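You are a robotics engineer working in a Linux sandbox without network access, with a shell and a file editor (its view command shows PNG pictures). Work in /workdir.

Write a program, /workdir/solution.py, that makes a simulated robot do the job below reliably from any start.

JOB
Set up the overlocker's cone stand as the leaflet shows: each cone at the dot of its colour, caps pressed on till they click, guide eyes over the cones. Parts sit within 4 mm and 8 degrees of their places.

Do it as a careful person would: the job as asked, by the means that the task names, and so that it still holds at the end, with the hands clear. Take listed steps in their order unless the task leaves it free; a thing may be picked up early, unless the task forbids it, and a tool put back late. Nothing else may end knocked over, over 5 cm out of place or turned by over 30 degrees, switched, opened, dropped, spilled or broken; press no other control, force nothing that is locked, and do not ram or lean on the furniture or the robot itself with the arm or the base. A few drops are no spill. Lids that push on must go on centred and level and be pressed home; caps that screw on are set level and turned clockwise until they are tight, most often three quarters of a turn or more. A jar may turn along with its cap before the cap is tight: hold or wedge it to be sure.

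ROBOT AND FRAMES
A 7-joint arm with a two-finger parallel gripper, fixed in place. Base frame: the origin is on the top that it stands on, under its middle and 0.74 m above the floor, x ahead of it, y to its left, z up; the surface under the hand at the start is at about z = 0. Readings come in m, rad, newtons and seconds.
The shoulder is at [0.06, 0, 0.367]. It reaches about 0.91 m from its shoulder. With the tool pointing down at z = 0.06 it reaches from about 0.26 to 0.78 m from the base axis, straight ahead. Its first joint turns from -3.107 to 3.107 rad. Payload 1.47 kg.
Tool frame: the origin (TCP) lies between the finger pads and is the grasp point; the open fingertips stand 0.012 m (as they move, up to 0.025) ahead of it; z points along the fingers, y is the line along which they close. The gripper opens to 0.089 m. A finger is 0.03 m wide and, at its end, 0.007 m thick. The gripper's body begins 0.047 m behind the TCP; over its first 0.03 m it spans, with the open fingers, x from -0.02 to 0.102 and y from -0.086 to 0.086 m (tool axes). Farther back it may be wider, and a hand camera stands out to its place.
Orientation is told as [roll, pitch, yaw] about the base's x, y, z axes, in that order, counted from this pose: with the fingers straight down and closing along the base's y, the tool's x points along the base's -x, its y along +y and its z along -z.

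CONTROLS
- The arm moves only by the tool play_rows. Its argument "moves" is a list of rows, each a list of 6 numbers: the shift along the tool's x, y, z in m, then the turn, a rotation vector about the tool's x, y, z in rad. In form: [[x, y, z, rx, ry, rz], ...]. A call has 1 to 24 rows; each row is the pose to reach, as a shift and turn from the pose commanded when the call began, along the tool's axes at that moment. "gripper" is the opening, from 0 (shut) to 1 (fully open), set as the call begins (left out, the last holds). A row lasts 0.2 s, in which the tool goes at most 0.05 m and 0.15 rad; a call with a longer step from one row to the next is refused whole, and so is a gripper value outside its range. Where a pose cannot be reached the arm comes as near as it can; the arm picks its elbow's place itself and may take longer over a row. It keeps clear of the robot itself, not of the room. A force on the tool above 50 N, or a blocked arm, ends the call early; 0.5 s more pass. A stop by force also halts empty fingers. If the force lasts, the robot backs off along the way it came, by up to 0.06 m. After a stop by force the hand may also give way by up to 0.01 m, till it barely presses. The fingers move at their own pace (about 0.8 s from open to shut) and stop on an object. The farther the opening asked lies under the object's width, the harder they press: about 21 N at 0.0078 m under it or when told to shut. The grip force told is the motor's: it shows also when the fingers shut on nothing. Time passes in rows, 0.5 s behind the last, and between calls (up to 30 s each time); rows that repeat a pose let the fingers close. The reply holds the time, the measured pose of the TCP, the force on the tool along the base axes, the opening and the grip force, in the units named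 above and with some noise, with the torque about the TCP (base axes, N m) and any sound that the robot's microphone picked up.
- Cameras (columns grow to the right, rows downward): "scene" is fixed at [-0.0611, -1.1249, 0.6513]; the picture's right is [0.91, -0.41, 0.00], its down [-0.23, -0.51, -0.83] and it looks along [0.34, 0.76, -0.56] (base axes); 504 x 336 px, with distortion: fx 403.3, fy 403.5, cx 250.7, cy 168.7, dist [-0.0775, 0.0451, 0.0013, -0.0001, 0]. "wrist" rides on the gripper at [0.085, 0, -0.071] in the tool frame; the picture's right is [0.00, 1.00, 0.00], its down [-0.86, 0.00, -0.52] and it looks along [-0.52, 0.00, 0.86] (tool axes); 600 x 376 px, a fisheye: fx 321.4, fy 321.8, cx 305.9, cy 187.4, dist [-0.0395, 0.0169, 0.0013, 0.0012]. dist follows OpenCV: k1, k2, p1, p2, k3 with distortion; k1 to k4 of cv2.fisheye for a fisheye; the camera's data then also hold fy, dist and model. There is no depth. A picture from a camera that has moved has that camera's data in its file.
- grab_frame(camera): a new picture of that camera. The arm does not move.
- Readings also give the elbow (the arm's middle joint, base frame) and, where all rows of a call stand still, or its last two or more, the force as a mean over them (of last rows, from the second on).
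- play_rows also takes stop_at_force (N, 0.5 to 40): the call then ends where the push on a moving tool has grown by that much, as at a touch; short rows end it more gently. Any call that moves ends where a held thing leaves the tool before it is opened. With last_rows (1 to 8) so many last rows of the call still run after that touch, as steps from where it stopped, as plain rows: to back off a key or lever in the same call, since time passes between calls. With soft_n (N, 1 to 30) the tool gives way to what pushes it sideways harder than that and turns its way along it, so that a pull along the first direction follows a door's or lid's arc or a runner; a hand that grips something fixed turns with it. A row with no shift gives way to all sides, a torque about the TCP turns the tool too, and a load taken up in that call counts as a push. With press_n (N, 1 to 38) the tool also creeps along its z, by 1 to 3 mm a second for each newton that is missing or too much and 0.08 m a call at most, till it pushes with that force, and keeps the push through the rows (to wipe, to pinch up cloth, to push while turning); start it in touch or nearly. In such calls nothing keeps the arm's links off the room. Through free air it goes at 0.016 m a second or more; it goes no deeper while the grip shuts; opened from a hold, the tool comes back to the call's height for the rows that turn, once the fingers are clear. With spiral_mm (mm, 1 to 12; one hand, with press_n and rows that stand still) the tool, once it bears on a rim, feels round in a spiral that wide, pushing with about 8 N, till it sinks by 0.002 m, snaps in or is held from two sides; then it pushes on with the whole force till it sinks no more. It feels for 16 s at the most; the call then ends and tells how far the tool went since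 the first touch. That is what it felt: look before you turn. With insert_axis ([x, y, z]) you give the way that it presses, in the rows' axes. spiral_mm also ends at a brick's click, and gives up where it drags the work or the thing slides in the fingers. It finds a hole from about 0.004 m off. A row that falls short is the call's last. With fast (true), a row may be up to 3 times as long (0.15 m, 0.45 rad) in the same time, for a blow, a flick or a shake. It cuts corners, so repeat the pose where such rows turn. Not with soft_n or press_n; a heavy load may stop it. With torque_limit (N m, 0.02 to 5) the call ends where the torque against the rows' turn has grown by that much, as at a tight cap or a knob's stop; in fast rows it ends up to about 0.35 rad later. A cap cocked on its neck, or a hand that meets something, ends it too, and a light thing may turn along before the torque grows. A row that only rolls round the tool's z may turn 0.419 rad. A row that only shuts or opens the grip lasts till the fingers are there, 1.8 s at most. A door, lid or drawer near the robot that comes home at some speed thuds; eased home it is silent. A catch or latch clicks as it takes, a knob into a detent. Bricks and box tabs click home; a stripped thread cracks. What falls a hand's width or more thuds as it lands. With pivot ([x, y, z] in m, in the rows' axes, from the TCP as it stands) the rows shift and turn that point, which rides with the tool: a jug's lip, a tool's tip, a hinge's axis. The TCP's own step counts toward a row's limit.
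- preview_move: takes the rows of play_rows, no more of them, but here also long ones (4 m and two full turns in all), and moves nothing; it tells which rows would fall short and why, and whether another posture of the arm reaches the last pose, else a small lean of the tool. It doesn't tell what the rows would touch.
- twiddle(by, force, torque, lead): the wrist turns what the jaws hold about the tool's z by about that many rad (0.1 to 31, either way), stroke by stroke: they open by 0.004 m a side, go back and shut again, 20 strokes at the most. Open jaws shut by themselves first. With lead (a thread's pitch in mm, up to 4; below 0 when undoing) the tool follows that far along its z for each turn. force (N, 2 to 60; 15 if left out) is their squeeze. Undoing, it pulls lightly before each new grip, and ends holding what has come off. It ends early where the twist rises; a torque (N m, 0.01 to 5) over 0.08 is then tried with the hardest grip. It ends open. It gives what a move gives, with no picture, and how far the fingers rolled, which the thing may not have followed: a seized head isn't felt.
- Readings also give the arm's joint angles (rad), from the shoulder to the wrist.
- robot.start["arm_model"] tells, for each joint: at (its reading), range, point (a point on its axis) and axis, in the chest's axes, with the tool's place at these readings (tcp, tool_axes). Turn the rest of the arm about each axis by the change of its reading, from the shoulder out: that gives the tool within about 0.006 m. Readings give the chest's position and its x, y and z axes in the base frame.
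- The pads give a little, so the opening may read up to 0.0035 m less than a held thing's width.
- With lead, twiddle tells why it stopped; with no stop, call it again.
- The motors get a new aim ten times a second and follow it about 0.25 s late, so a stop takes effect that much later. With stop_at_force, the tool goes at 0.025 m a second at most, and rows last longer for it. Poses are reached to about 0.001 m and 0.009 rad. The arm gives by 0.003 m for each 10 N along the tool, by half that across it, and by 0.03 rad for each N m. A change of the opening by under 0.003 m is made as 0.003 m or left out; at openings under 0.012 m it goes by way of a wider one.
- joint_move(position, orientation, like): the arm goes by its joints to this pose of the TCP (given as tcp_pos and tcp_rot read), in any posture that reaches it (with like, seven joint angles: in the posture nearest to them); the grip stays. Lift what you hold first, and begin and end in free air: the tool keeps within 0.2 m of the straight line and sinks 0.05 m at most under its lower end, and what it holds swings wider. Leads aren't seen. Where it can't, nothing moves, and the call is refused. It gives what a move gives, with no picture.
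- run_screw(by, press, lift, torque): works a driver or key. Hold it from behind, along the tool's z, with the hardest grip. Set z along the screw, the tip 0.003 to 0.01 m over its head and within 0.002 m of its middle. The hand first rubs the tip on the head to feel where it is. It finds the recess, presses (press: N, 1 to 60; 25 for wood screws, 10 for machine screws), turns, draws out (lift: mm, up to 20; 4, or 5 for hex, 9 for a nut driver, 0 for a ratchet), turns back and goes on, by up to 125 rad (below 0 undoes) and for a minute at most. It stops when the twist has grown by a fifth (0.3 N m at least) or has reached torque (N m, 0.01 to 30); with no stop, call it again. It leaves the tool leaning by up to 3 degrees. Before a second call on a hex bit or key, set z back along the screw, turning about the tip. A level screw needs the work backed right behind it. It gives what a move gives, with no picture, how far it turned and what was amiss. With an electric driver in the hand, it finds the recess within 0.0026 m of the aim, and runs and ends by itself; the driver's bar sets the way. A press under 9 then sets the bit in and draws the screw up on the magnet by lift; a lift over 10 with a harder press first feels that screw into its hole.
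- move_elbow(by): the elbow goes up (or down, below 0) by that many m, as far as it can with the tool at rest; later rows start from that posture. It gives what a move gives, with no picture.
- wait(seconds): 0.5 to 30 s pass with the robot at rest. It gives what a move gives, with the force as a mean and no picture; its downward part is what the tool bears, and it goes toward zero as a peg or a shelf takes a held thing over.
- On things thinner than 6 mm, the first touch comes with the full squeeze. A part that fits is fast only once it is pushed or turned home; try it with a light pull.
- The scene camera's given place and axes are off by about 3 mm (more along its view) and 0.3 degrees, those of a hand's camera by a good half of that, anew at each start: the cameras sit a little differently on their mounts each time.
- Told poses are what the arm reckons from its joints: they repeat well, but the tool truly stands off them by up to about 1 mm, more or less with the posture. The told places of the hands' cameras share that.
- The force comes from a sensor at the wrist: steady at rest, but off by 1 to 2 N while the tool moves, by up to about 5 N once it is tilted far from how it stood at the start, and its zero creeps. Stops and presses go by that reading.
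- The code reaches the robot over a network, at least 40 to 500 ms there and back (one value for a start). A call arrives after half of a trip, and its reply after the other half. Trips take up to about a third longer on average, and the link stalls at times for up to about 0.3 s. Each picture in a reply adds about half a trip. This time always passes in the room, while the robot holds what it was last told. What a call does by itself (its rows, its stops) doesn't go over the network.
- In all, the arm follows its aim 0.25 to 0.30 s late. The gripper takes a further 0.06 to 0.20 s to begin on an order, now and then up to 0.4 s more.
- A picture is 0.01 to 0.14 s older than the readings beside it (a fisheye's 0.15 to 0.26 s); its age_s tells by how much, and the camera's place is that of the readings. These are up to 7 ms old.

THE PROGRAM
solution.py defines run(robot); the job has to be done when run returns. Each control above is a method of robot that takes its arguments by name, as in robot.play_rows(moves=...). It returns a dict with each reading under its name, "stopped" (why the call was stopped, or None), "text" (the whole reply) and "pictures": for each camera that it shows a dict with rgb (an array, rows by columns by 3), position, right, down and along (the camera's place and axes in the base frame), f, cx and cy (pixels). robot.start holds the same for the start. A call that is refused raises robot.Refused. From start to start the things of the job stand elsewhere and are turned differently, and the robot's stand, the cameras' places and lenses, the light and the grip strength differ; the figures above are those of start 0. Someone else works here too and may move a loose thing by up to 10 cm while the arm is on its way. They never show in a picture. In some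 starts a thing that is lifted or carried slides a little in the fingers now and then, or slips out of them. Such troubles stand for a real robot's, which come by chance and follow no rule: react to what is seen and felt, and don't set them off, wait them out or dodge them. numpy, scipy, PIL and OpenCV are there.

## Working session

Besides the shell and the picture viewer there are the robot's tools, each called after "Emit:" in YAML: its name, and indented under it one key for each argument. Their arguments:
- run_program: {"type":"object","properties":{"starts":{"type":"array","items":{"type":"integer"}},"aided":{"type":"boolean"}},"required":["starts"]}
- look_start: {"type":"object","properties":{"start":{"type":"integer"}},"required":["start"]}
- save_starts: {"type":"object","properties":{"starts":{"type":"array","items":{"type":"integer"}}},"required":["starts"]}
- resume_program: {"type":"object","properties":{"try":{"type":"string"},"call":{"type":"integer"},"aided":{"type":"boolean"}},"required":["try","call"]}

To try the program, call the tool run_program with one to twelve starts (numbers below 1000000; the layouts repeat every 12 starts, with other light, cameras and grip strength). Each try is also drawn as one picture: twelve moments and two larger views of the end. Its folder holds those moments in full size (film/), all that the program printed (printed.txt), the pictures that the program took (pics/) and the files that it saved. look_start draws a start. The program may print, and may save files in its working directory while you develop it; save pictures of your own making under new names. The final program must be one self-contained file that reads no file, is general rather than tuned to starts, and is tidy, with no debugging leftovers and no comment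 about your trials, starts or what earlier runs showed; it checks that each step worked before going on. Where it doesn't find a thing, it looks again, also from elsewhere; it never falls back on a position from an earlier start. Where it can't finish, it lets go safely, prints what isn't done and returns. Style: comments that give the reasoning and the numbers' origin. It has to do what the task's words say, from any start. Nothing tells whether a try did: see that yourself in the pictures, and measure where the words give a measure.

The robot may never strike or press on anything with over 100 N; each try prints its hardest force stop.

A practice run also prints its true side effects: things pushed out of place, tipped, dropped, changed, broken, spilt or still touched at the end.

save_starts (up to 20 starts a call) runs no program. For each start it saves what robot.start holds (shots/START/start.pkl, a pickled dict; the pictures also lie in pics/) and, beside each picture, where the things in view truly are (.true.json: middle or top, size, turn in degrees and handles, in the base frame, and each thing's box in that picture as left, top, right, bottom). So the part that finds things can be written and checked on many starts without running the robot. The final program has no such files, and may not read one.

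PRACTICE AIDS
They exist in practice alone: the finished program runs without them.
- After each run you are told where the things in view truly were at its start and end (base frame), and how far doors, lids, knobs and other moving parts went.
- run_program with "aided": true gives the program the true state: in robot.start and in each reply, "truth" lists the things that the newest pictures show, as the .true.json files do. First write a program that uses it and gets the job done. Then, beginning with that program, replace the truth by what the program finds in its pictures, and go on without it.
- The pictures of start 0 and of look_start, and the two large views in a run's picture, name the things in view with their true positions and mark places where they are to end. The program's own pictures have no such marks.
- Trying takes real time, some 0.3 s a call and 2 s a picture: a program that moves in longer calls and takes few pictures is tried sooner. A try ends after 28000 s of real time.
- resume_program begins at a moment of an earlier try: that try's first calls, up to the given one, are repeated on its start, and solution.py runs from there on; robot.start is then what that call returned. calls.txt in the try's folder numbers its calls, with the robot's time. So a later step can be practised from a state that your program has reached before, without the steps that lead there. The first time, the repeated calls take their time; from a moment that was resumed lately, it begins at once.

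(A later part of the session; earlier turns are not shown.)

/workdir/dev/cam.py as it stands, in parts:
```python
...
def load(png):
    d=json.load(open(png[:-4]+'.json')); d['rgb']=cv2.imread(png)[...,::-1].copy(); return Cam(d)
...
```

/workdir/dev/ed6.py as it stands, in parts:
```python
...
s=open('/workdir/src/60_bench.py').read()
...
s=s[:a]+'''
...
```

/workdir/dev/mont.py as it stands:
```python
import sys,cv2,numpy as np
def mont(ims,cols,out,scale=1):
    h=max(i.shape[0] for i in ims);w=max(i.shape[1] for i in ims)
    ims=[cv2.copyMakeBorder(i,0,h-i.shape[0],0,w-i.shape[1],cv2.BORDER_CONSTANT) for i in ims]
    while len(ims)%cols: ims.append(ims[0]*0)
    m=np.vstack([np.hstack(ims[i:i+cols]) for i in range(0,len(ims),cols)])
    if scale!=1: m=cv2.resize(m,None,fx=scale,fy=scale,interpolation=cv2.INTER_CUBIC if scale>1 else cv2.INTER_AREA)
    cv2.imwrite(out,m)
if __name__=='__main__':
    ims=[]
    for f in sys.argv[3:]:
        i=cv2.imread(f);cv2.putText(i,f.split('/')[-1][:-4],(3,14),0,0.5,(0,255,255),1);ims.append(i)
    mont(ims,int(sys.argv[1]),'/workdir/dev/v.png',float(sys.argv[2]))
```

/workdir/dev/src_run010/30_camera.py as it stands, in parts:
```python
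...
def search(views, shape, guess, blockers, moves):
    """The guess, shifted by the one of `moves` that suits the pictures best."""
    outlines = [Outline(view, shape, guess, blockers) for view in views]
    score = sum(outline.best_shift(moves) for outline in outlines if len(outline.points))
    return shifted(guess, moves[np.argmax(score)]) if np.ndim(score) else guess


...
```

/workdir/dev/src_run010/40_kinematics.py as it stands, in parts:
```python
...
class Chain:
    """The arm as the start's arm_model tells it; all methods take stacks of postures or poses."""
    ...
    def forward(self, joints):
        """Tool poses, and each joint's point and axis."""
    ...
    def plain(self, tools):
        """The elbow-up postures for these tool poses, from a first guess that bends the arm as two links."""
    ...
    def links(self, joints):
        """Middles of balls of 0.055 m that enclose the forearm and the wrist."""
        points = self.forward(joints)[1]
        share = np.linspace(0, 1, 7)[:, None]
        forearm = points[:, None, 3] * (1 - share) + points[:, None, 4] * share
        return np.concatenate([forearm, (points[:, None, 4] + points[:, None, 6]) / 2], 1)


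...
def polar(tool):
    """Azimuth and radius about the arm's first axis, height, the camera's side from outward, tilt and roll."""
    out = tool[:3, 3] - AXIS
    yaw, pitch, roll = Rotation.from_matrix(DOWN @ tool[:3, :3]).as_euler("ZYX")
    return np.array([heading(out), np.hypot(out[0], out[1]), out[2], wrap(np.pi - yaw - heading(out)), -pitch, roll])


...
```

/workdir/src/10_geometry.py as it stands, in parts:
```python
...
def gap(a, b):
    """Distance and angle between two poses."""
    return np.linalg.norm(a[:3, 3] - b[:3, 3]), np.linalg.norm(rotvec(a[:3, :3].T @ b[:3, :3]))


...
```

```bash
cd /workdir && cat dev/tail_log.py dev/exp_right.py dev/ev.sh dev/seg.sh dev/summ.py dev/sub.py dev/dbg.py; ls runs runs/* | head -60
```

```text
# ---- dev logging
import json, time
_f=open('log.txt','w'); _t=open('truth.jsonl','w')
def note(*a): _f.write(' '.join(str(x) for x in a)+'\n'); _f.flush()
np.set_printoptions(precision=4,suppress=True,linewidth=220)
_STD=('t','tcp_pos','tcp_rot','contact_force','width','grip_force','joint angles','stopped','text','pictures','truth','moment','elbow','chest position','chest axes','arm_model',"joints allow a turn about the tool's z of",'taken','mean force')
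class Spy:
    def __init__(s,r): s._r=r; s.start=r.start; s.Refused=r.Refused; s.n=0
    def __getattr__(s,k):
        def f(**kw):
            try: o=getattr(s._r,k)(**kw)
            except Exception as e: note('  !',k,'refused',e); raise
            s.n+=1
            if k=='grab_frame' and o.get('truth'): _t.write(json.dumps({'n':s.n,'truth':o['truth']})+'\n'); _t.flush()
            opt={a:(round(b,3) if isinstance(b,float) else b) for a,b in kw.items() if a not in('moves','position','orientation','like','insert_axis')}
            ex={a:b for a,b in o.items() if a not in _STD}
            if 'tcp_pos' in o: note(' ',s.n,k,len(kw.get('moves',[])),opt or '',o['t'],o['tcp_pos'],o['tcp_rot'],'F',o.get('mean force',o['contact_force']),'w',o['width'],o['grip_force'],'q',np.round(o['joint angles'],2),(o['stopped'] or '')[:110],ex or '')
            else: note(' ',s.n,k,opt or '',ex or '')
            return o
        return f
_run=run
def run(robot):
    try: _run(robot)
    except Exception:
        import traceback; note(traceback.format_exc()); print('CRASH',traceback.format_exc()[-300:])


def run(robot):
    import traceback
    robot=Spy(robot); job=Job(robot); arm,bench=job.arm,job.bench
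    rng=np.random.default_rng(int(abs(arm.tool[0,3])*1e5)+SEED)
    job.survey()
    for step in EXP_STEPS:
        try:
            job.tried=[]; kind=step[0]
            if kind=='bar': bench.mounted['mast',None]=pose((0,SOCKET_Y,PLATE_TOP))
            seat=bench.stand@bench.seat(step)
            try: job.persist('x',lambda:job.fetch(step),lambda:job.recover(step))
            finally: bench.mounted.pop(('mast',None),None)
            load=job.load
            stack=next(placings(arm.chain,kind,load.hold,seat,ENTRIES[kind],bench.things()))
            path=route(arm,stack[-1],job.hull(),bench.things())
            k=int(rng.integers(1,max(2,len(path)*2//3)))
            goal=path[k]
            for _ in range(20):
                t=goal@pose(rotation=turn(*(rng.normal(size=3)*[0.45,0.45,0])))
                if kind=='bar': t=shifted(goal@pose(rotation=turn(x=rng.choice([-0.9,0.9]))),0.03*UP)
                if np.isfinite(strain(arm.chain,[t])[0]) and room([t],job.hull(),bench.things())[0]>0.01 and gap(t,goal)[1]>(0.1 if kind in('mast','pad') else 0.5): break
            else: t=goal
            arm.play(path[:k+1],rest=0); arm.go(t); arm.grip(load.grip.open)
            note('== dropped',kind,load.part.pose[:3,3],(arm.tool@load.hold)[:3,3])
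            job.persist('right',lambda:job.recover(step))
            note('== result',kind,'missing',bench.missing(kind),'astray',[p.kind for p in bench.loose if p.astray])
            if kind=='mast':
                job.persist('mast',lambda:job.carry_out(step),lambda:job.recover(step)); note('== result mast placed')
        except Exception: note(traceback.format_exc()); job.load=None
    robot.grab_frame(camera='scene')
#!/bin/sh
# ev.sh folder [from regex] : events only
grep -nE "^(==|!!|no route|Trace|[A-Za-z]*Error|missing \{'|   recheck|seated|spiral|foot)" runs/$1/log.txt | sed -E 's/  +/ /g; s/\[ /[/g; s/([0-9]\.[0-9][0-9][0-9])[0-9]+/\1/g' | cut -c1-${2:-130}
#!/bin/sh
# seg.sh folder 'start regex' nth count [width]
n=$(grep -n "$2" /workdir/runs/$1/log.txt | sed -n "$3p" | cut -d: -f1)
sed -n "$n,$((n+$4))p" /workdir/runs/$1/log.txt | sed -E "s/ q \[[^]]*\]//; s/\{'every row is in reach': ''\}/ok/; s/play_rows/rows/; s/grab_frame \{'camera': '([a-z]*)'\}/pic \1/; s/\{'stop_at_force': ([0-9.]*)\}/feel\1/; s/: the force on the tool.*//; s/; the commanded pose is now the measured o[a-z]*//; s/the tool went since the first touch/went/; s/, /,/g; s/  */ /g" | grep -v "preview_move ok" | cut -c1-${5:-170}
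import sys,re,glob,numpy as np
def nums(s): return [float(x) for x in re.findall(r'-?\d+\.\d*(?:e-?\d+)?',s)]
for f in sorted(sum([glob.glob('/workdir/runs/%s*/log.txt'%a) for a in sys.argv[1:]],[])):
    print('#',f.split('/')[-2]); cur=''
    for l in open(f):
        n=nums(l)
        if l.startswith('== fetch'):
            if cur: print(cur)
            cur='%s t%.1f'%(l.split()[2],n[-2])
        elif l.startswith('in hand:'): cur+=' |%.2f/%.2f/%.2f'%tuple(n[:3])+(' SL(%.1f %.1f)'%(n[3],n[5]) if np.hypot(n[3],n[5])>2 else '')
        elif l.startswith('   shows'): cur+=' sh%.2f'%n[0]
        elif l.startswith('peck'): cur+='.'
        elif l.startswith('pin off'): cur+=' off%.1f'%np.hypot(n[0],n[1])
        elif l.startswith('foot'): cur+=' F%.0f'%n[2]
        elif l.startswith('spiral'): cur+=' S(%.1f,%.1f,%.0f)'%tuple(n[:3])
        elif l.startswith('seated'): cur+=' seat%.2f'%n[0]
        elif l.startswith('pressed'): cur+=' P%s:%.1f:%s'%(l.split()[1],n[2],l.split()[-1])
        elif l.startswith('cap top'): cur+=' top%.1f'%n[2]
        elif l.startswith('!!'): cur+=' !!'
    print(cur[:400])
def sub(f,a,b):
    f='/workdir/src/'+f if '/' not in f else f
    s=open(f).read(); assert s.count(a)==1,(f,a,s.count(a)); open(f,'w').write(s.replace(a,b))
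from replay import *
import lib
NM={'pad':'felt pad','holder':'cone holder','cone':'thread cone','cap':'cone cap','mast':'mast','bar':'guide bar'}
def setup(f,l0,l1):
    V=replay(f); b=mounted(V,f); L=open('/workdir/runs/%s/log.txt'%f).read().split('\n')
    c='cache/b_%s.pkl'%f
    if os.path.exists(c): b.leaflet,ps=pickle.load(open(c,'rb')); b.loose=[Part(*p) for p in ps]
    else:
        vs=[V[n] for n,i in V.info.items() if i[4]=='' and i[1]=='wrist'][3:7]; b.read_stand(vs); b.find_missing(vs,b.stand[:3,3],0.55)
        pickle.dump((b.leaflet,[(p.kind,p.pose,p.hue) for p in b.loose]),open(c,'wb'))
    b.homes=[p.pose[:3,3]*[1,1,0] for p in b.loose]
    return V,b,[V[int(l.split()[0])] for l in L[l0:l1] if 'grab_frame' in l and 'wrist' in l]
def hunt(b,vs,kind,at,least=0.8,show=6,drop=True):
    if drop and b.all(kind): b.loose.remove(min(b.all(kind),key=lambda p:np.linalg.norm(p.middle[:2]-drop if drop is not True else 0)))
    out=[]; lib.note=lambda *a:out.append(' '.join(str(x) for x in a)) if 'hole' not in a[0] else None
    t=time.time(); n=len(b.loose); b.find_missing(vs,np.r_[at,0],0.3,least); lib.note=lambda *a:None
    print('\n'.join(out[:show])); print('->',round(time.time()-t),[(p.kind,p.middle.round(3),round(np.degrees(lean_of(p.pose))),round(p.merit,2),p.doubt is LEANS) for p in b.loose[n:]],'truth',[x for x in tr(vs[0],NM[kind]) if np.linalg.norm(np.array(x[0][:2])-at)<0.15])
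runs:
002_start0
003_start0
004_start0
005_start0
006_start0
007_start0
007_start1
007_start10
007_start11
007_start2
007_start3
007_start4
007_start5
007_start6
007_start7
007_start8
007_start9
008_start0
009_start1
009_start2
009_start3
010_start4
010_start5
010_start6
010_start7
011_start10
011_start8
011_start9
012_start0
012_start8
012_start9

runs/002_start0:
calls.txt
film
film.png
pics
printed.txt
solution.py

runs/003_start0:
calls.txt
film
film.png
log.txt
pics
printed.txt
solution.py

runs/004_start0:
calls.txt
film
film.png
log.txt
pics
printed.txt
solution.py

runs/005_start0:
```

View /workdir/start0/pics/000_scene.png

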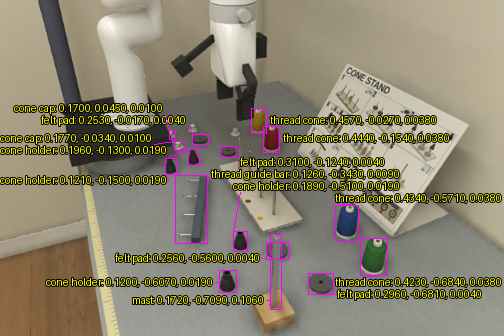

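```bash
cd /workdir && cat > dev/drift.py <<'EOF'
import sys,re,glob,numpy as np
for f in sorted(sum([glob.glob('/workdir/runs/%s*/log.txt'%a) for a in sys.argv[1:]],[])):
    prev=None; out=[]; ev=''; mx=0
    for l in open(f):
        if l.startswith('=='): ev=' '.join(l.split()[1:3])
        m=re.search(r' q \[([^]]*)\]',l)
        if m:
            q=np.array(m.group(1).split(),float); mx=max(mx,abs(q[2]))
            if prev is not None and abs(q[2])-abs(prev[2])>0.3: out.append('%s(%s %s):%.1f>%.1f q4 %.1f q6 %.1f dq1 %.1f'%(l.split()[0],l.split()[2],ev,prev[2],q[2],q[3],q[5],q[0]-prev[0]))
            prev=q
    print(f.split('/')[-2],'max',mx,len(out)); print('\n'.join('   '+o for o in out[:14]))
EOF
python3 dev/drift.py 010
```

```text
010_start4 max 1.1 11
   10(18 ):0.1>-0.4 q4 2.3 q6 0.7 dq1 0.2
   27(16 ):-0.3>-0.8 q4 2.8 q6 0.6 dq1 -0.2
   34(6 fetch pad):-0.4>-0.8 q4 2.8 q6 0.5 dq1 0.2
   312(14 fetch cone):-0.2>-0.9 q4 2.7 q6 0.5 dq1 0.8
   343(15 place cone):-0.0>0.4 q4 2.6 q6 0.5 dq1 0.5
   362(18 place cone):-0.0>0.4 q4 2.8 q6 0.4 dq1 0.4
   369(5 fetch cap):0.0>0.4 q4 2.8 q6 0.2 dq1 -0.3
   387(12 press ('cap',):0.1>0.5 q4 2.7 q6 0.7 dq1 0.5
   413(18 press ('cap',):0.0>0.6 q4 2.6 q6 0.9 dq1 0.7
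   440(18 press ('cap',):-0.0>0.7 q4 2.4 q6 1.2 dq1 0.8
   544(18 place bar):0.1>0.9 q4 2.5 q6 0.9 dq1 -0.3
010_start5 max 2.32 10
   26(8 ):-0.6>-1.0 q4 2.0 q6 1.2 dq1 0.3
   29(18 ):-0.1>0.5 q4 1.4 q6 1.4 dq1 0.7
   193(16 fetch cone):0.1>0.4 q4 1.8 q6 1.1 dq1 0.4
   211(16 fetch cone):-0.0>0.4 q4 2.1 q6 1.0 dq1 0.4
   249(17 fetch cone):0.3>0.7 q4 2.7 q6 0.8 dq1 -0.9
   349(18 fetch cap):-0.0>1.6 q4 2.7 q6 0.5 dq1 -2.5
   355(5 place cap):1.3>1.6 q4 2.8 q6 0.7 dq1 -0.2
   358(17 place cap):1.6>2.3 q4 2.8 q6 0.6 dq1 -0.1
   367(18 press ('cap',):0.1>-0.5 q4 2.5 q6 1.2 dq1 -0.5
   404(18 place bar):0.0>0.4 q4 2.0 q6 1.2 dq1 0.0
010_start6 max 2.23 10
   11(18 ):-0.1>-0.4 q4 2.2 q6 0.7 dq1 -0.0
   19(9 ):-0.7>-1.4 q4 2.3 q6 0.3 dq1 0.9
   28(16 ):-0.5>-1.6 q4 2.7 q6 0.7 dq1 0.1
   30(3 fetch pad):-1.6>-2.0 q4 2.7 q6 0.6 dq1 0.3
   239(16 fetch cone):0.1>-1.4 q4 2.7 q6 -0.0 dq1 1.9
   246(8 place cone):-0.6>-1.3 q4 2.7 q6 -0.0 dq1 0.7
   249(14 place cone):-1.3>-1.9 q4 2.0 q6 1.2 dq1 0.1
   398(16 press ('cap',):-0.2>-0.7 q4 1.3 q6 0.6 dq1 0.2
   408(18 fetch mast):-0.7>1.3 q4 2.2 q6 0.8 dq1 -1.7
   443(18 place bar):-0.1>-0.4 q4 2.2 q6 0.7 dq1 -0.0
010_start7 max 2.25 9
   71(13 fetch pad):0.2>-0.6 q4 2.5 q6 -0.1 dq1 1.0
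   84(13 place pad):-0.6>-2.2 q4 2.0 q6 1.2 dq1 1.6
   210(15 fetch cone):0.0>-0.8 q4 2.7 q6 -0.0 dq1 0.9
   241(15 place cone):-0.0>0.3 q4 2.5 q6 0.6 dq1 0.4
   309(15 press ('cap',):0.0>0.4 q4 2.7 q6 0.7 dq1 0.5
   334(18 press ('cap',):-0.0>0.5 q4 2.7 q6 0.8 dq1 0.6
   362(15 press ('cap',):-0.0>0.5 q4 1.3 q6 0.7 dq1 -0.8
   408(18 place bar):-0.8>-1.3 q4 2.3 q6 0.6 dq1 0.3
   409(13 place bar):-1.3>-1.7 q4 1.8 q6 1.2 dq1 0.5
```

```bash
cd /workdir && cat > solution.py <<'EOF'
import numpy as np
def run(robot):
    s=robot.start
    print(np.round(s['joint angles'],2),s['elbow'],s['tcp_pos'],s['tcp_rot'],s['t'])
    for by in (0.3,0.3):
        try:
            r=robot.move_elbow(by=by)
            print(np.round(r['joint angles'],2),r['elbow'],r['tcp_pos'],r['tcp_rot'],r['t'],r['stopped'],r['width'],[k for k in r if k not in s])
            print(r['text'][:400])
        except robot.Refused as e: print('refused',e)
    r=robot.play_rows(moves=[[0,0,0,0,0,0]]*2)
    print(np.round(r['joint angles'],2),r['elbow'],r['tcp_pos'],r['tcp_rot'],r['t'],r['stopped'])
EOF
sed -n 84,88p runs/010_start7/calls.txt | cut -c1-150; grep -nE "^  (71|84) " runs/010_start7/log.txt | cut -c1-220
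```

```text
84 188.7 s play_rows
85 192.3 s joint_move
86 193.3 s preview_move
87 197.6 s play_rows
88 197.9 s grab_frame
149:  71 play_rows 13  141.7 [0.5535, -0.1328, 0.1661] [-0.004, 0.503, 2.616] F [-0.28, 0.18, 0.08] w 0.0429 5.0 q [ 0.36  0.32 -0.59  2.48 -0.03 -0.09  0.4 ]  
172:  84 play_rows 13  188.7 [0.4953, -0.1162, 0.3597] [0.002, 0.003, 2.573] F [-0.15, 0.19, -0.1] w 0.0573 0.0 q [ 1.95  0.14 -2.25  2.04  0.12  1.19  0.22]  
```

Emit:
resume_program:
  try: "010_start7"
  call: 84

```text
start 7: the program ran to its end; ended at 192 s after 3 calls; force stops 0; side effects: none; picture: runs/013_start7/film.png
truly, at the start (base frame, m): felt pad middle [0.321, -0.033, 0.004], turned -26.0 degrees; cone holder middle [0.249, -0.064, 0.019], turned -75.0 degrees; thread cone middle [0.73, -0.192, 0.038], turned -63.0 degrees; felt pad middle [0.656, -0.26, 0.004], turned -50.0 degrees; cone holder middle [0.544, -0.331, 0.019], turned -16.0 degrees; thread cone middle [0.819, -0.287, 0.038], turned -68.0 degrees; felt pad middle [0.328, 0.082, 0.004], turned -25.0 degrees; cone holder middle [0.25, 0.047, 0.019], turned -66.0 degrees; thread cone middle [0.423, 0.11, 0.038], turned -51.0 degrees; felt pad middle [0.767, -0.362, 0.004], turned -18.0 degrees; cone holder middle [0.628, -0.349, 0.019], turned -73.0 degrees; thread cone middle [0.408, 0.202, 0.038], turned -45.0 degrees; mast middle [0.728, -0.454, 0.106], turned -81.0 degrees; thread guide bar middle [0.442, -0.192, 0.009], turned -50.0 degrees; cone cap middle [0.208, -0.008, 0.01], turned -47.0 degrees; cone cap middle [0.356, 0.162, 0.01], turned -55.0 degrees
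truly, at the end (base frame, m): felt pad middle [0.452, -0.03, 0.018], turned -11.0 degrees; cone holder middle [0.249, -0.064, 0.019], turned -75.0 degrees; thread cone middle [0.73, -0.192, 0.038], turned -63.0 degrees; felt pad middle [0.503, -0.081, 0.018], turned -50.0 degrees; cone holder middle [0.544, -0.331, 0.019], turned -16.0 degrees; thread cone middle [0.819, -0.287, 0.038], turned -68.0 degrees; felt pad middle [0.328, 0.082, 0.004], turned -25.0 degrees; cone holder middle [0.25, 0.047, 0.019], turned -66.0 degrees; thread cone middle [0.423, 0.11, 0.038], turned -51.0 degrees; felt pad middle [0.554, -0.132, 0.018], turned -43.0 degrees; cone holder middle [0.628, -0.349, 0.019], turned -73.0 degrees; thread cone middle [0.408, 0.202, 0.038], turned -45.0 degrees; mast middle [0.728, -0.454, 0.106], turned -81.0 degrees; thread guide bar middle [0.442, -0.192, 0.009], turned -50.0 degrees; cone cap middle [0.208, -0.008, 0.01], turned -47.0 degrees; cone cap middle [0.356, 0.162, 0.01], turned -55.0 degrees
[ 1.95  0.14 -2.25  2.04  0.12  1.19  0.22] [0.095, 0.022, 0.6621] [0.4951, -0.116, 0.3597] [0.002, 0.003, 2.573] 188.7
[ 1.95  0.14 -2.25  2.04  0.12  1.19  0.22] [0.095, 0.022, 0.6621] [0.4951, -0.116, 0.3597] [0.002, 0.003, 2.573] 189.9 None 0.0573 ['out of reach, approached as far as the arm can']
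t: 189.9
tcp_pos: [0.4951, -0.116, 0.3597]
tcp_rot: [0.002, 0.003, 2.573]
contact_force: [0.1, -0.3, -0.1]
moment: [0.04, 0.02, -0.02]
width: 0.0573
grip_force: 0.1
joint angles: [1.946, 0.14, -2.251, 2.04, 0.115, 1.189, 0.215]
elbow: [0.095, 0.022, 0.6621]
out of reach, approached as far as the arm can: row 1
chest position: [-0.0001, -0.0001, 0.367]
chest axes: [[1.0, 0.0, 0.0], [0.0, 1.0, 0.0],
[ 1.95  0.14 -2.25  2.04  0.12  1.19  0.22] [0.095, 0.022, 0.6621] [0.4951, -0.116, 0.3597] [0.002, 0.003, 2.573] 191.0 None 0.0573 ['out of reach, approached as far as the arm can']
t: 191.0
tcp_pos: [0.4951, -0.116, 0.3597]
tcp_rot: [0.002, 0.003, 2.573]
contact_force: [0.0, 0.0, 0.0]
moment: [0.01, 0.0, -0.01]
width: 0.0573
grip_force: 0.1
joint angles: [1.946, 0.14, -2.251, 2.04, 0.115, 1.189, 0.215]
elbow: [0.095, 0.022, 0.6621]
out of reach, approached as far as the arm can: row 1
chest position: [-0.0001, -0.0001, 0.367]
chest axes: [[1.0, 0.0, 0.0], [0.0, 1.0, 0.0], [0
[ 1.95  0.14 -2.25  2.04  0.12  1.19  0.22] [0.095, 0.022, 0.6621] [0.4951, -0.116, 0.3597] [0.002, 0.003, 2.573] 192.3 None
```

```bash
cd /workdir && cat dev/lib.py | head -20; cat > dev/drift2.py <<'EOF'
import sys,re,glob,pickle,numpy as np
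sys.path.insert(0,'/workdir/dev')
from lib import *
ch=Chain(pickle.load(open('/workdir/shots/0/start.pkl','rb')))
print(ch.limits.T)
for f in sorted(sum([glob.glob('/workdir/runs/%s*/log.txt'%a) for a in sys.argv[1:]],[])):
    Q=[];N=[]
    for l in open(f):
        m=re.search(r' q \[([^]]*)\]',l)
        if m: Q.append(np.array(m.group(1).split(),float)); N.append(int(l.split()[0]))
    Q=np.array(Q); T,P,A=ch.forward(Q); L=ch.links(Q); pl=ch.plain(T)[0]; Lp=ch.links(pl)
    dev=np.linalg.norm(L-Lp,axis=2).max(1)
    print(f.split('/')[-2],'min link z %.3f'%L[:,:,2].min(),'min elbow z %.3f'%P[:,3,2].min(),'dev max %.3f'%dev.max(), 'n>0.05',(dev>0.05).sum(),'n>0.1',(dev>0.1).sum(),len(dev))
    if '-v' in sys.argv:
        i=L[:,:,2].min(1).argmin()
        for k in range(max(0,i-10),i+2): print('   ',N[k],Q[k],'plain',pl[k].round(2),polar(T[k]).round(2),'z %.2f dev %.2f'%(L[k,:,2].min(),dev[k]))
EOF
python3 dev/drift2.py 010 012; grep -nE "F \[[^]]*-?[3-9][0-9]\.[0-9]" runs/012_start*/log.txt | cut -c1-200 | head -5
```

```text
import glob,json,os,sys,pickle,time
_files=sorted(glob.glob('/workdir/src/*.py'))
def note(*a): pass
for _f in _files: exec(compile(open(_f).read(),_f,'exec'))
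from mont import mont
np.set_printoptions(precision=4,suppress=True,linewidth=200)
def pic(png):
    d=json.load(open(png[:-4]+'.json')); d['rgb']=cv2.imread(png)[...,::-1].copy(); return d
_a=np.array([-0.5164,0,0.8564]);_a/=np.linalg.norm(_a)
CAM_IN_TOOL=pose([0.085,0,-0.071],np.array([[0,1,0],np.cross(_a,[0,1,0]),_a]).T)
def loadview(png,width=0.0888):
    v=View(pic(png)); v.name=png
    if v.fisheye:
        v.tool=v.told@inverse(CAM_IN_TOOL)
        if 'fingers' in globals(): v.hand=[(fingers(width),v.tool)]
    return v
def runview(run,n,width=0.0888,cam='wrist'): return loadview(glob.glob('/workdir/runs/%03d_*/pics/%03d_%s.png'%(run,n,cam))[0],width)
def draw(view,items,s=3,blockers=(),box=None,pad=14,gain=1.0):
    im=cv2.resize(view.rgb.astype(np.uint8)[...,::-1],None,fx=s,fy=s,interpolation=cv2.INTER_CUBIC)
    im=(255*(im/255.)**(1/gain)).astype(np.uint8); allp=[]
[[-3.0543 -2.0246 -3.0543 -0.0524 -3.0543 -1.6581 -3.0543]
 [ 3.0543  2.0595  3.0543  3.1591  3.0543  3.1067  3.0543]]
010_start4 min link z 0.214 min elbow z 0.413 dev max 0.138 n>0.05 25 n>0.1 3 396
010_start5 min link z 0.170 min elbow z 0.347 dev max 0.283 n>0.05 52 n>0.1 7 258
010_start6 min link z 0.199 min elbow z 0.386 dev max 0.213 n>0.05 41 n>0.1 24 283
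010_start7 min link z 0.186 min elbow z 0.369 dev max 0.199 n>0.05 19 n>0.1 2 260
012_start0 min link z 0.136 min elbow z 0.346 dev max 0.438 n>0.05 88 n>0.1 40 247
012_start8 min link z 0.073 min elbow z 0.285 dev max 0.511 n>0.05 145 n>0.1 62 439
012_start9 min link z 0.111 min elbow z 0.285 dev max 0.371 n>0.05 87 n>0.1 47 223
```

```bash
cd /workdir && python3 dev/drift2.py 012_start8 010_start6 -v | cut -c1-200
```

```text
[[-3.0543 -2.0246 -3.0543 -0.0524 -3.0543 -1.6581 -3.0543]
 [ 3.0543  2.0595  3.0543  3.1591  3.0543  3.1067  3.0543]]
010_start6 min link z 0.199 min elbow z 0.386 dev max 0.213 n>0.05 41 n>0.1 24 283
    218 [-0.26  1.11 -0.06  0.92  0.06  1.12 -0.06] plain [-0.29  1.11  0.    0.92  0.    1.12 -0.04] [-0.29  0.7   0.12  0.04  0.01  0.  ] z 0.32 dev 0.01
    220 [-0.09 -0.02  0.01  2.49 -0.    0.68 -0.07] plain [-0.08 -0.02  0.    2.49 -0.    0.68 -0.07] [-0.08  0.39  0.19  0.07  0.01  0.  ] z 0.39 dev 0.00
    222 [-0.09 -0.01  0.    2.5   0.    0.64 -0.08] plain [-0.09 -0.01  0.    2.5   0.    0.64 -0.08] [-0.09  0.4   0.19  0.08 -0.01 -0.  ] z 0.39 dev 0.00
    223 [-0.09  0.09  0.    2.52 -0.    0.53 -0.08] plain [-0.09  0.09  0.    2.52 -0.    0.53 -0.08] [-0.09  0.4   0.15  0.08 -0.   -0.  ] z 0.35 dev 0.00
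    224 [-0.08  0.31  0.    2.52 -0.    0.31 -0.07] plain [-0.08  0.31  0.    2.52 -0.    0.31 -0.07] [-0.08  0.39  0.08  0.07 -0.   -0.  ] z 0.28 dev 0.00
    225 [-0.08  0.31  0.    2.52 -0.    0.31 -0.07] plain [-0.08  0.31  0.    2.52 -0.    0.31 -0.07] [-0.08  0.39  0.08  0.07 -0.   -0.  ] z 0.28 dev 0.00
    226 [-0.08  0.31  0.    2.52 -0.    0.31 -0.07] plain [-0.08  0.31  0.    2.52 -0.    0.31 -0.07] [-0.08  0.39  0.08  0.07 -0.   -0.  ] z 0.28 dev 0.00
    227 [-0.08 -0.03  0.    2.5   0.    0.67 -0.08] plain [-0.08 -0.03  0.    2.5   0.    0.67 -0.08] [-0.08  0.39  0.19  0.08 -0.   -0.  ] z 0.39 dev 0.00
    230 [-0.44  0.9   0.1   1.53  0.22  0.06 -0.36] plain [-0.45  0.9   0.11  1.53  0.19  0.06 -0.33] [-0.37  0.75  0.15  0.11 -0.66  0.  ] z 0.28 dev 0.00
    232 [-0.41  1.09  0.07  1.3   0.21  0.1  -0.34] plain [-0.42  1.09  0.08  1.3   0.16  0.1  -0.3 ] [-0.37  0.78  0.11  0.11 -0.66 -0.  ] z 0.24 dev 0.00
    234 [-0.38  1.33  0.04  0.97  0.19  0.2  -0.3 ] plain [-0.39  1.33  0.05  0.97  0.17  0.2  -0.29] [-0.36  0.81  0.06  0.1  -0.65  0.  ] z 0.20 dev 0.00
    235 [-0.39  1.33  0.04  0.97  0.19  0.2  -0.3 ] plain [-0.4   1.33  0.05  0.97  0.17  0.2  -0.29] [-0.37  0.81  0.06  0.1  -0.65  0.  ] z 0.20 dev 0.00
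012_start8 min link z 0.073 min elbow z 0.285 dev max 0.511 n>0.05 145 n>0.1 62 439
    235 [ 0.96 -0.3  -1.18  2.4  -0.67  0.38  0.48] plain [-0.2  -0.13 -0.    2.44  0.01  0.29 -0.02] [-0.2   0.51  0.32  0.01 -0.54 -0.  ] z 0.47 dev 0.08
    238 [ 1.28 -0.26 -1.11  2.41 -0.58  0.36  0.42] plain [ 0.19 -0.13 -0.    2.44  0.01  0.29 -0.01] [ 0.19  0.51  0.32  0.01 -0.53 -0.  ] z 0.47 dev 0.07
    241 [ 2.4  -0.85 -2.14  1.86 -1.06  1.08 -0.78] plain [ 0.1   0.53 -0.01  1.93 -0.29  0.72 -1.23] [ 0.04  0.54  0.13  1.51  0.19 -0.01] z 0.33 dev 0.16
    242 [ 2.4  -0.85 -2.14  1.86 -1.06  1.08 -0.78] plain [ 0.1   0.53 -0.01  1.93 -0.29  0.72 -1.23] [ 0.04  0.54  0.13  1.51  0.19 -0.01] z 0.33 dev 0.16
    244 [ 2.44 -0.94 -2.22  1.84 -1.14  1.03 -0.71] plain [ 0.09  0.64 -0.01  1.92 -0.32  0.63 -1.17] [ 0.03  0.54  0.08  1.48  0.19 -0.01] z 0.28 dev 0.16
    245 [ 2.48 -1.03 -2.31  1.8  -1.21  0.96 -0.68] plain [ 0.08  0.76 -0.03  1.88 -0.33  0.54 -1.15] [ 0.01  0.54  0.03  1.49  0.19 -0.01] z 0.23 dev 0.16
    246 [ 2.48 -1.03 -2.31  1.8  -1.21  0.96 -0.68] plain [ 0.08  0.76 -0.03  1.88 -0.33  0.54 -1.15] [ 0.01  0.54  0.03  1.49  0.19 -0.01] z 0.23 dev 0.16
    247 [ 2.42 -0.92 -2.2   1.84 -1.12  1.05 -0.72] plain [ 0.08  0.61 -0.01  1.92 -0.31  0.66 -1.17] [ 0.01  0.54  0.09  1.48  0.2  -0.01] z 0.29 dev 0.16
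    250 [ 0.65 -1.15 -2.09  2.78 -0.85 -0.12 -0.99] plain [-1.53  0.65  0.23  2.57 -1.44 -0.93 -0.09] [-0.6   0.4   0.17  0.74 -1.06  0.01] z 0.25 dev 0.24
    251 [ 0.54 -1.59 -2.48  2.61 -1.04 -0.18 -1.31] plain [-1.41  1.17  0.04  2.41 -1.25 -1.29 -0.46] [-0.67  0.39  0.07  0.7  -1.22 -0.01] z 0.13 dev 0.32
    252 [ 0.72 -1.59 -2.6   2.4  -1.6  -0.35 -0.74] plain [-1.41  1.27  0.03  2.34 -1.24 -1.3  -0.49] [-0.67  0.39  0.04  0.69 -1.22 -0.01] z 0.07 dev 0.28
    253 [ 0.72 -1.59 -2.6   2.4  -1.6  -0.35 -0.74] plain [-1.41  1.27  0.03  2.34 -1.24 -1.3  -0.49] [-0.67  0.39  0.04  0.69 -1.22 -0.01] z 0.07 dev 0.28
```

```bash
cd /workdir && cat > dev/drift3.py <<'EOF'
import sys,re,glob,pickle,numpy as np
sys.path.insert(0,'/workdir/dev')
from lib import *
ch=Chain(pickle.load(open('/workdir/shots/0/start.pkl','rb')))
Q=[]
for f in sorted(sum([glob.glob('/workdir/runs/%s*/log.txt'%a) for a in sys.argv[1:]],[])):
    for l in open(f):
        m=re.search(r' q \[([^]]*)\]',l)
        if m: Q.append(np.array(m.group(1).split(),float))
Q=np.unique(np.array(Q).round(1),axis=0); Q=Q[(abs(Q[:,2])>0.6)]
T=ch.forward(Q)[0]; pl,ok=ch.plain(T)
R=[]
for q,p,t in zip(Q,pl,T):
    W=ch.forward(np.linspace(q,p,9))[0]
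    R.append((abs(q[2]),abs(q[1]),np.linalg.norm(W[:,:3,3]-t[:3,3],axis=1).max(),(t[2,3]-W[:,2,3]).max(),max(gap(w,t)[1] for w in W),abs(p[2])))
R=np.array(R)
for a,b in ((0.6,0.9),(0.9,1.3),(1.3,1.8),(1.8,3.2)):
  for c,d in ((0,0.25),(0.25,0.6),(0.6,2)):
    s=R[(R[:,0]>=a)&(R[:,0]<b)&(R[:,1]>=c)&(R[:,1]<d)]
    if len(s): print(a,b,'q2',c,d,len(s),'dev med/max',np.median(s[:,2]).round(3),s[:,2].max().round(3),'sink',s[:,3].max().round(3),'ang',s[:,4].max().round(2),'plain q3 max',s[:,5].max().round(2))
EOF
python3 dev/drift3.py 010 012; grep -h joint_move runs/010*/log.txt runs/012*/log.txt | wc -l
```

```text
0.6 0.9 q2 0 0.25 24 dev med/max 0.005 0.012 sink 0.008 ang 0.02 plain q3 max 0.57
0.6 0.9 q2 0.25 0.6 39 dev med/max 0.012 0.183 sink 0.052 ang 0.65 plain q3 max 0.58
0.6 0.9 q2 0.6 2 31 dev med/max 0.023 0.308 sink 0.082 ang 1.29 plain q3 max 0.68
0.9 1.3 q2 0 0.25 27 dev med/max 0.01 0.305 sink 0.122 ang 1.26 plain q3 max 0.02
0.9 1.3 q2 0.25 0.6 21 dev med/max 0.024 0.048 sink 0.043 ang 0.13 plain q3 max 0.01
0.9 1.3 q2 0.6 2 22 dev med/max 0.09 0.274 sink 0.097 ang 1.13 plain q3 max 0.37
1.3 1.8 q2 0 0.25 5 dev med/max 0.014 0.03 sink 0.01 ang 0.06 plain q3 max 0.01
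1.3 1.8 q2 0.25 0.6 5 dev med/max 0.065 0.07 sink 0.0 ang 0.14 plain q3 max 0.0
1.3 1.8 q2 0.6 2 26 dev med/max 0.124 0.296 sink 0.136 ang 1.18 plain q3 max 0.05
1.8 3.2 q2 0 0.25 5 dev med/max 0.033 0.059 sink 0.044 ang 0.16 plain q3 max 0.0
1.8 3.2 q2 0.25 0.6 10 dev med/max 0.085 0.143 sink 0.135 ang 0.52 plain q3 max 1.21
1.8 3.2 q2 0.6 2 38 dev med/max 0.271 0.524 sink 0.223 ang 1.67 plain q3 max 1.2
58
```

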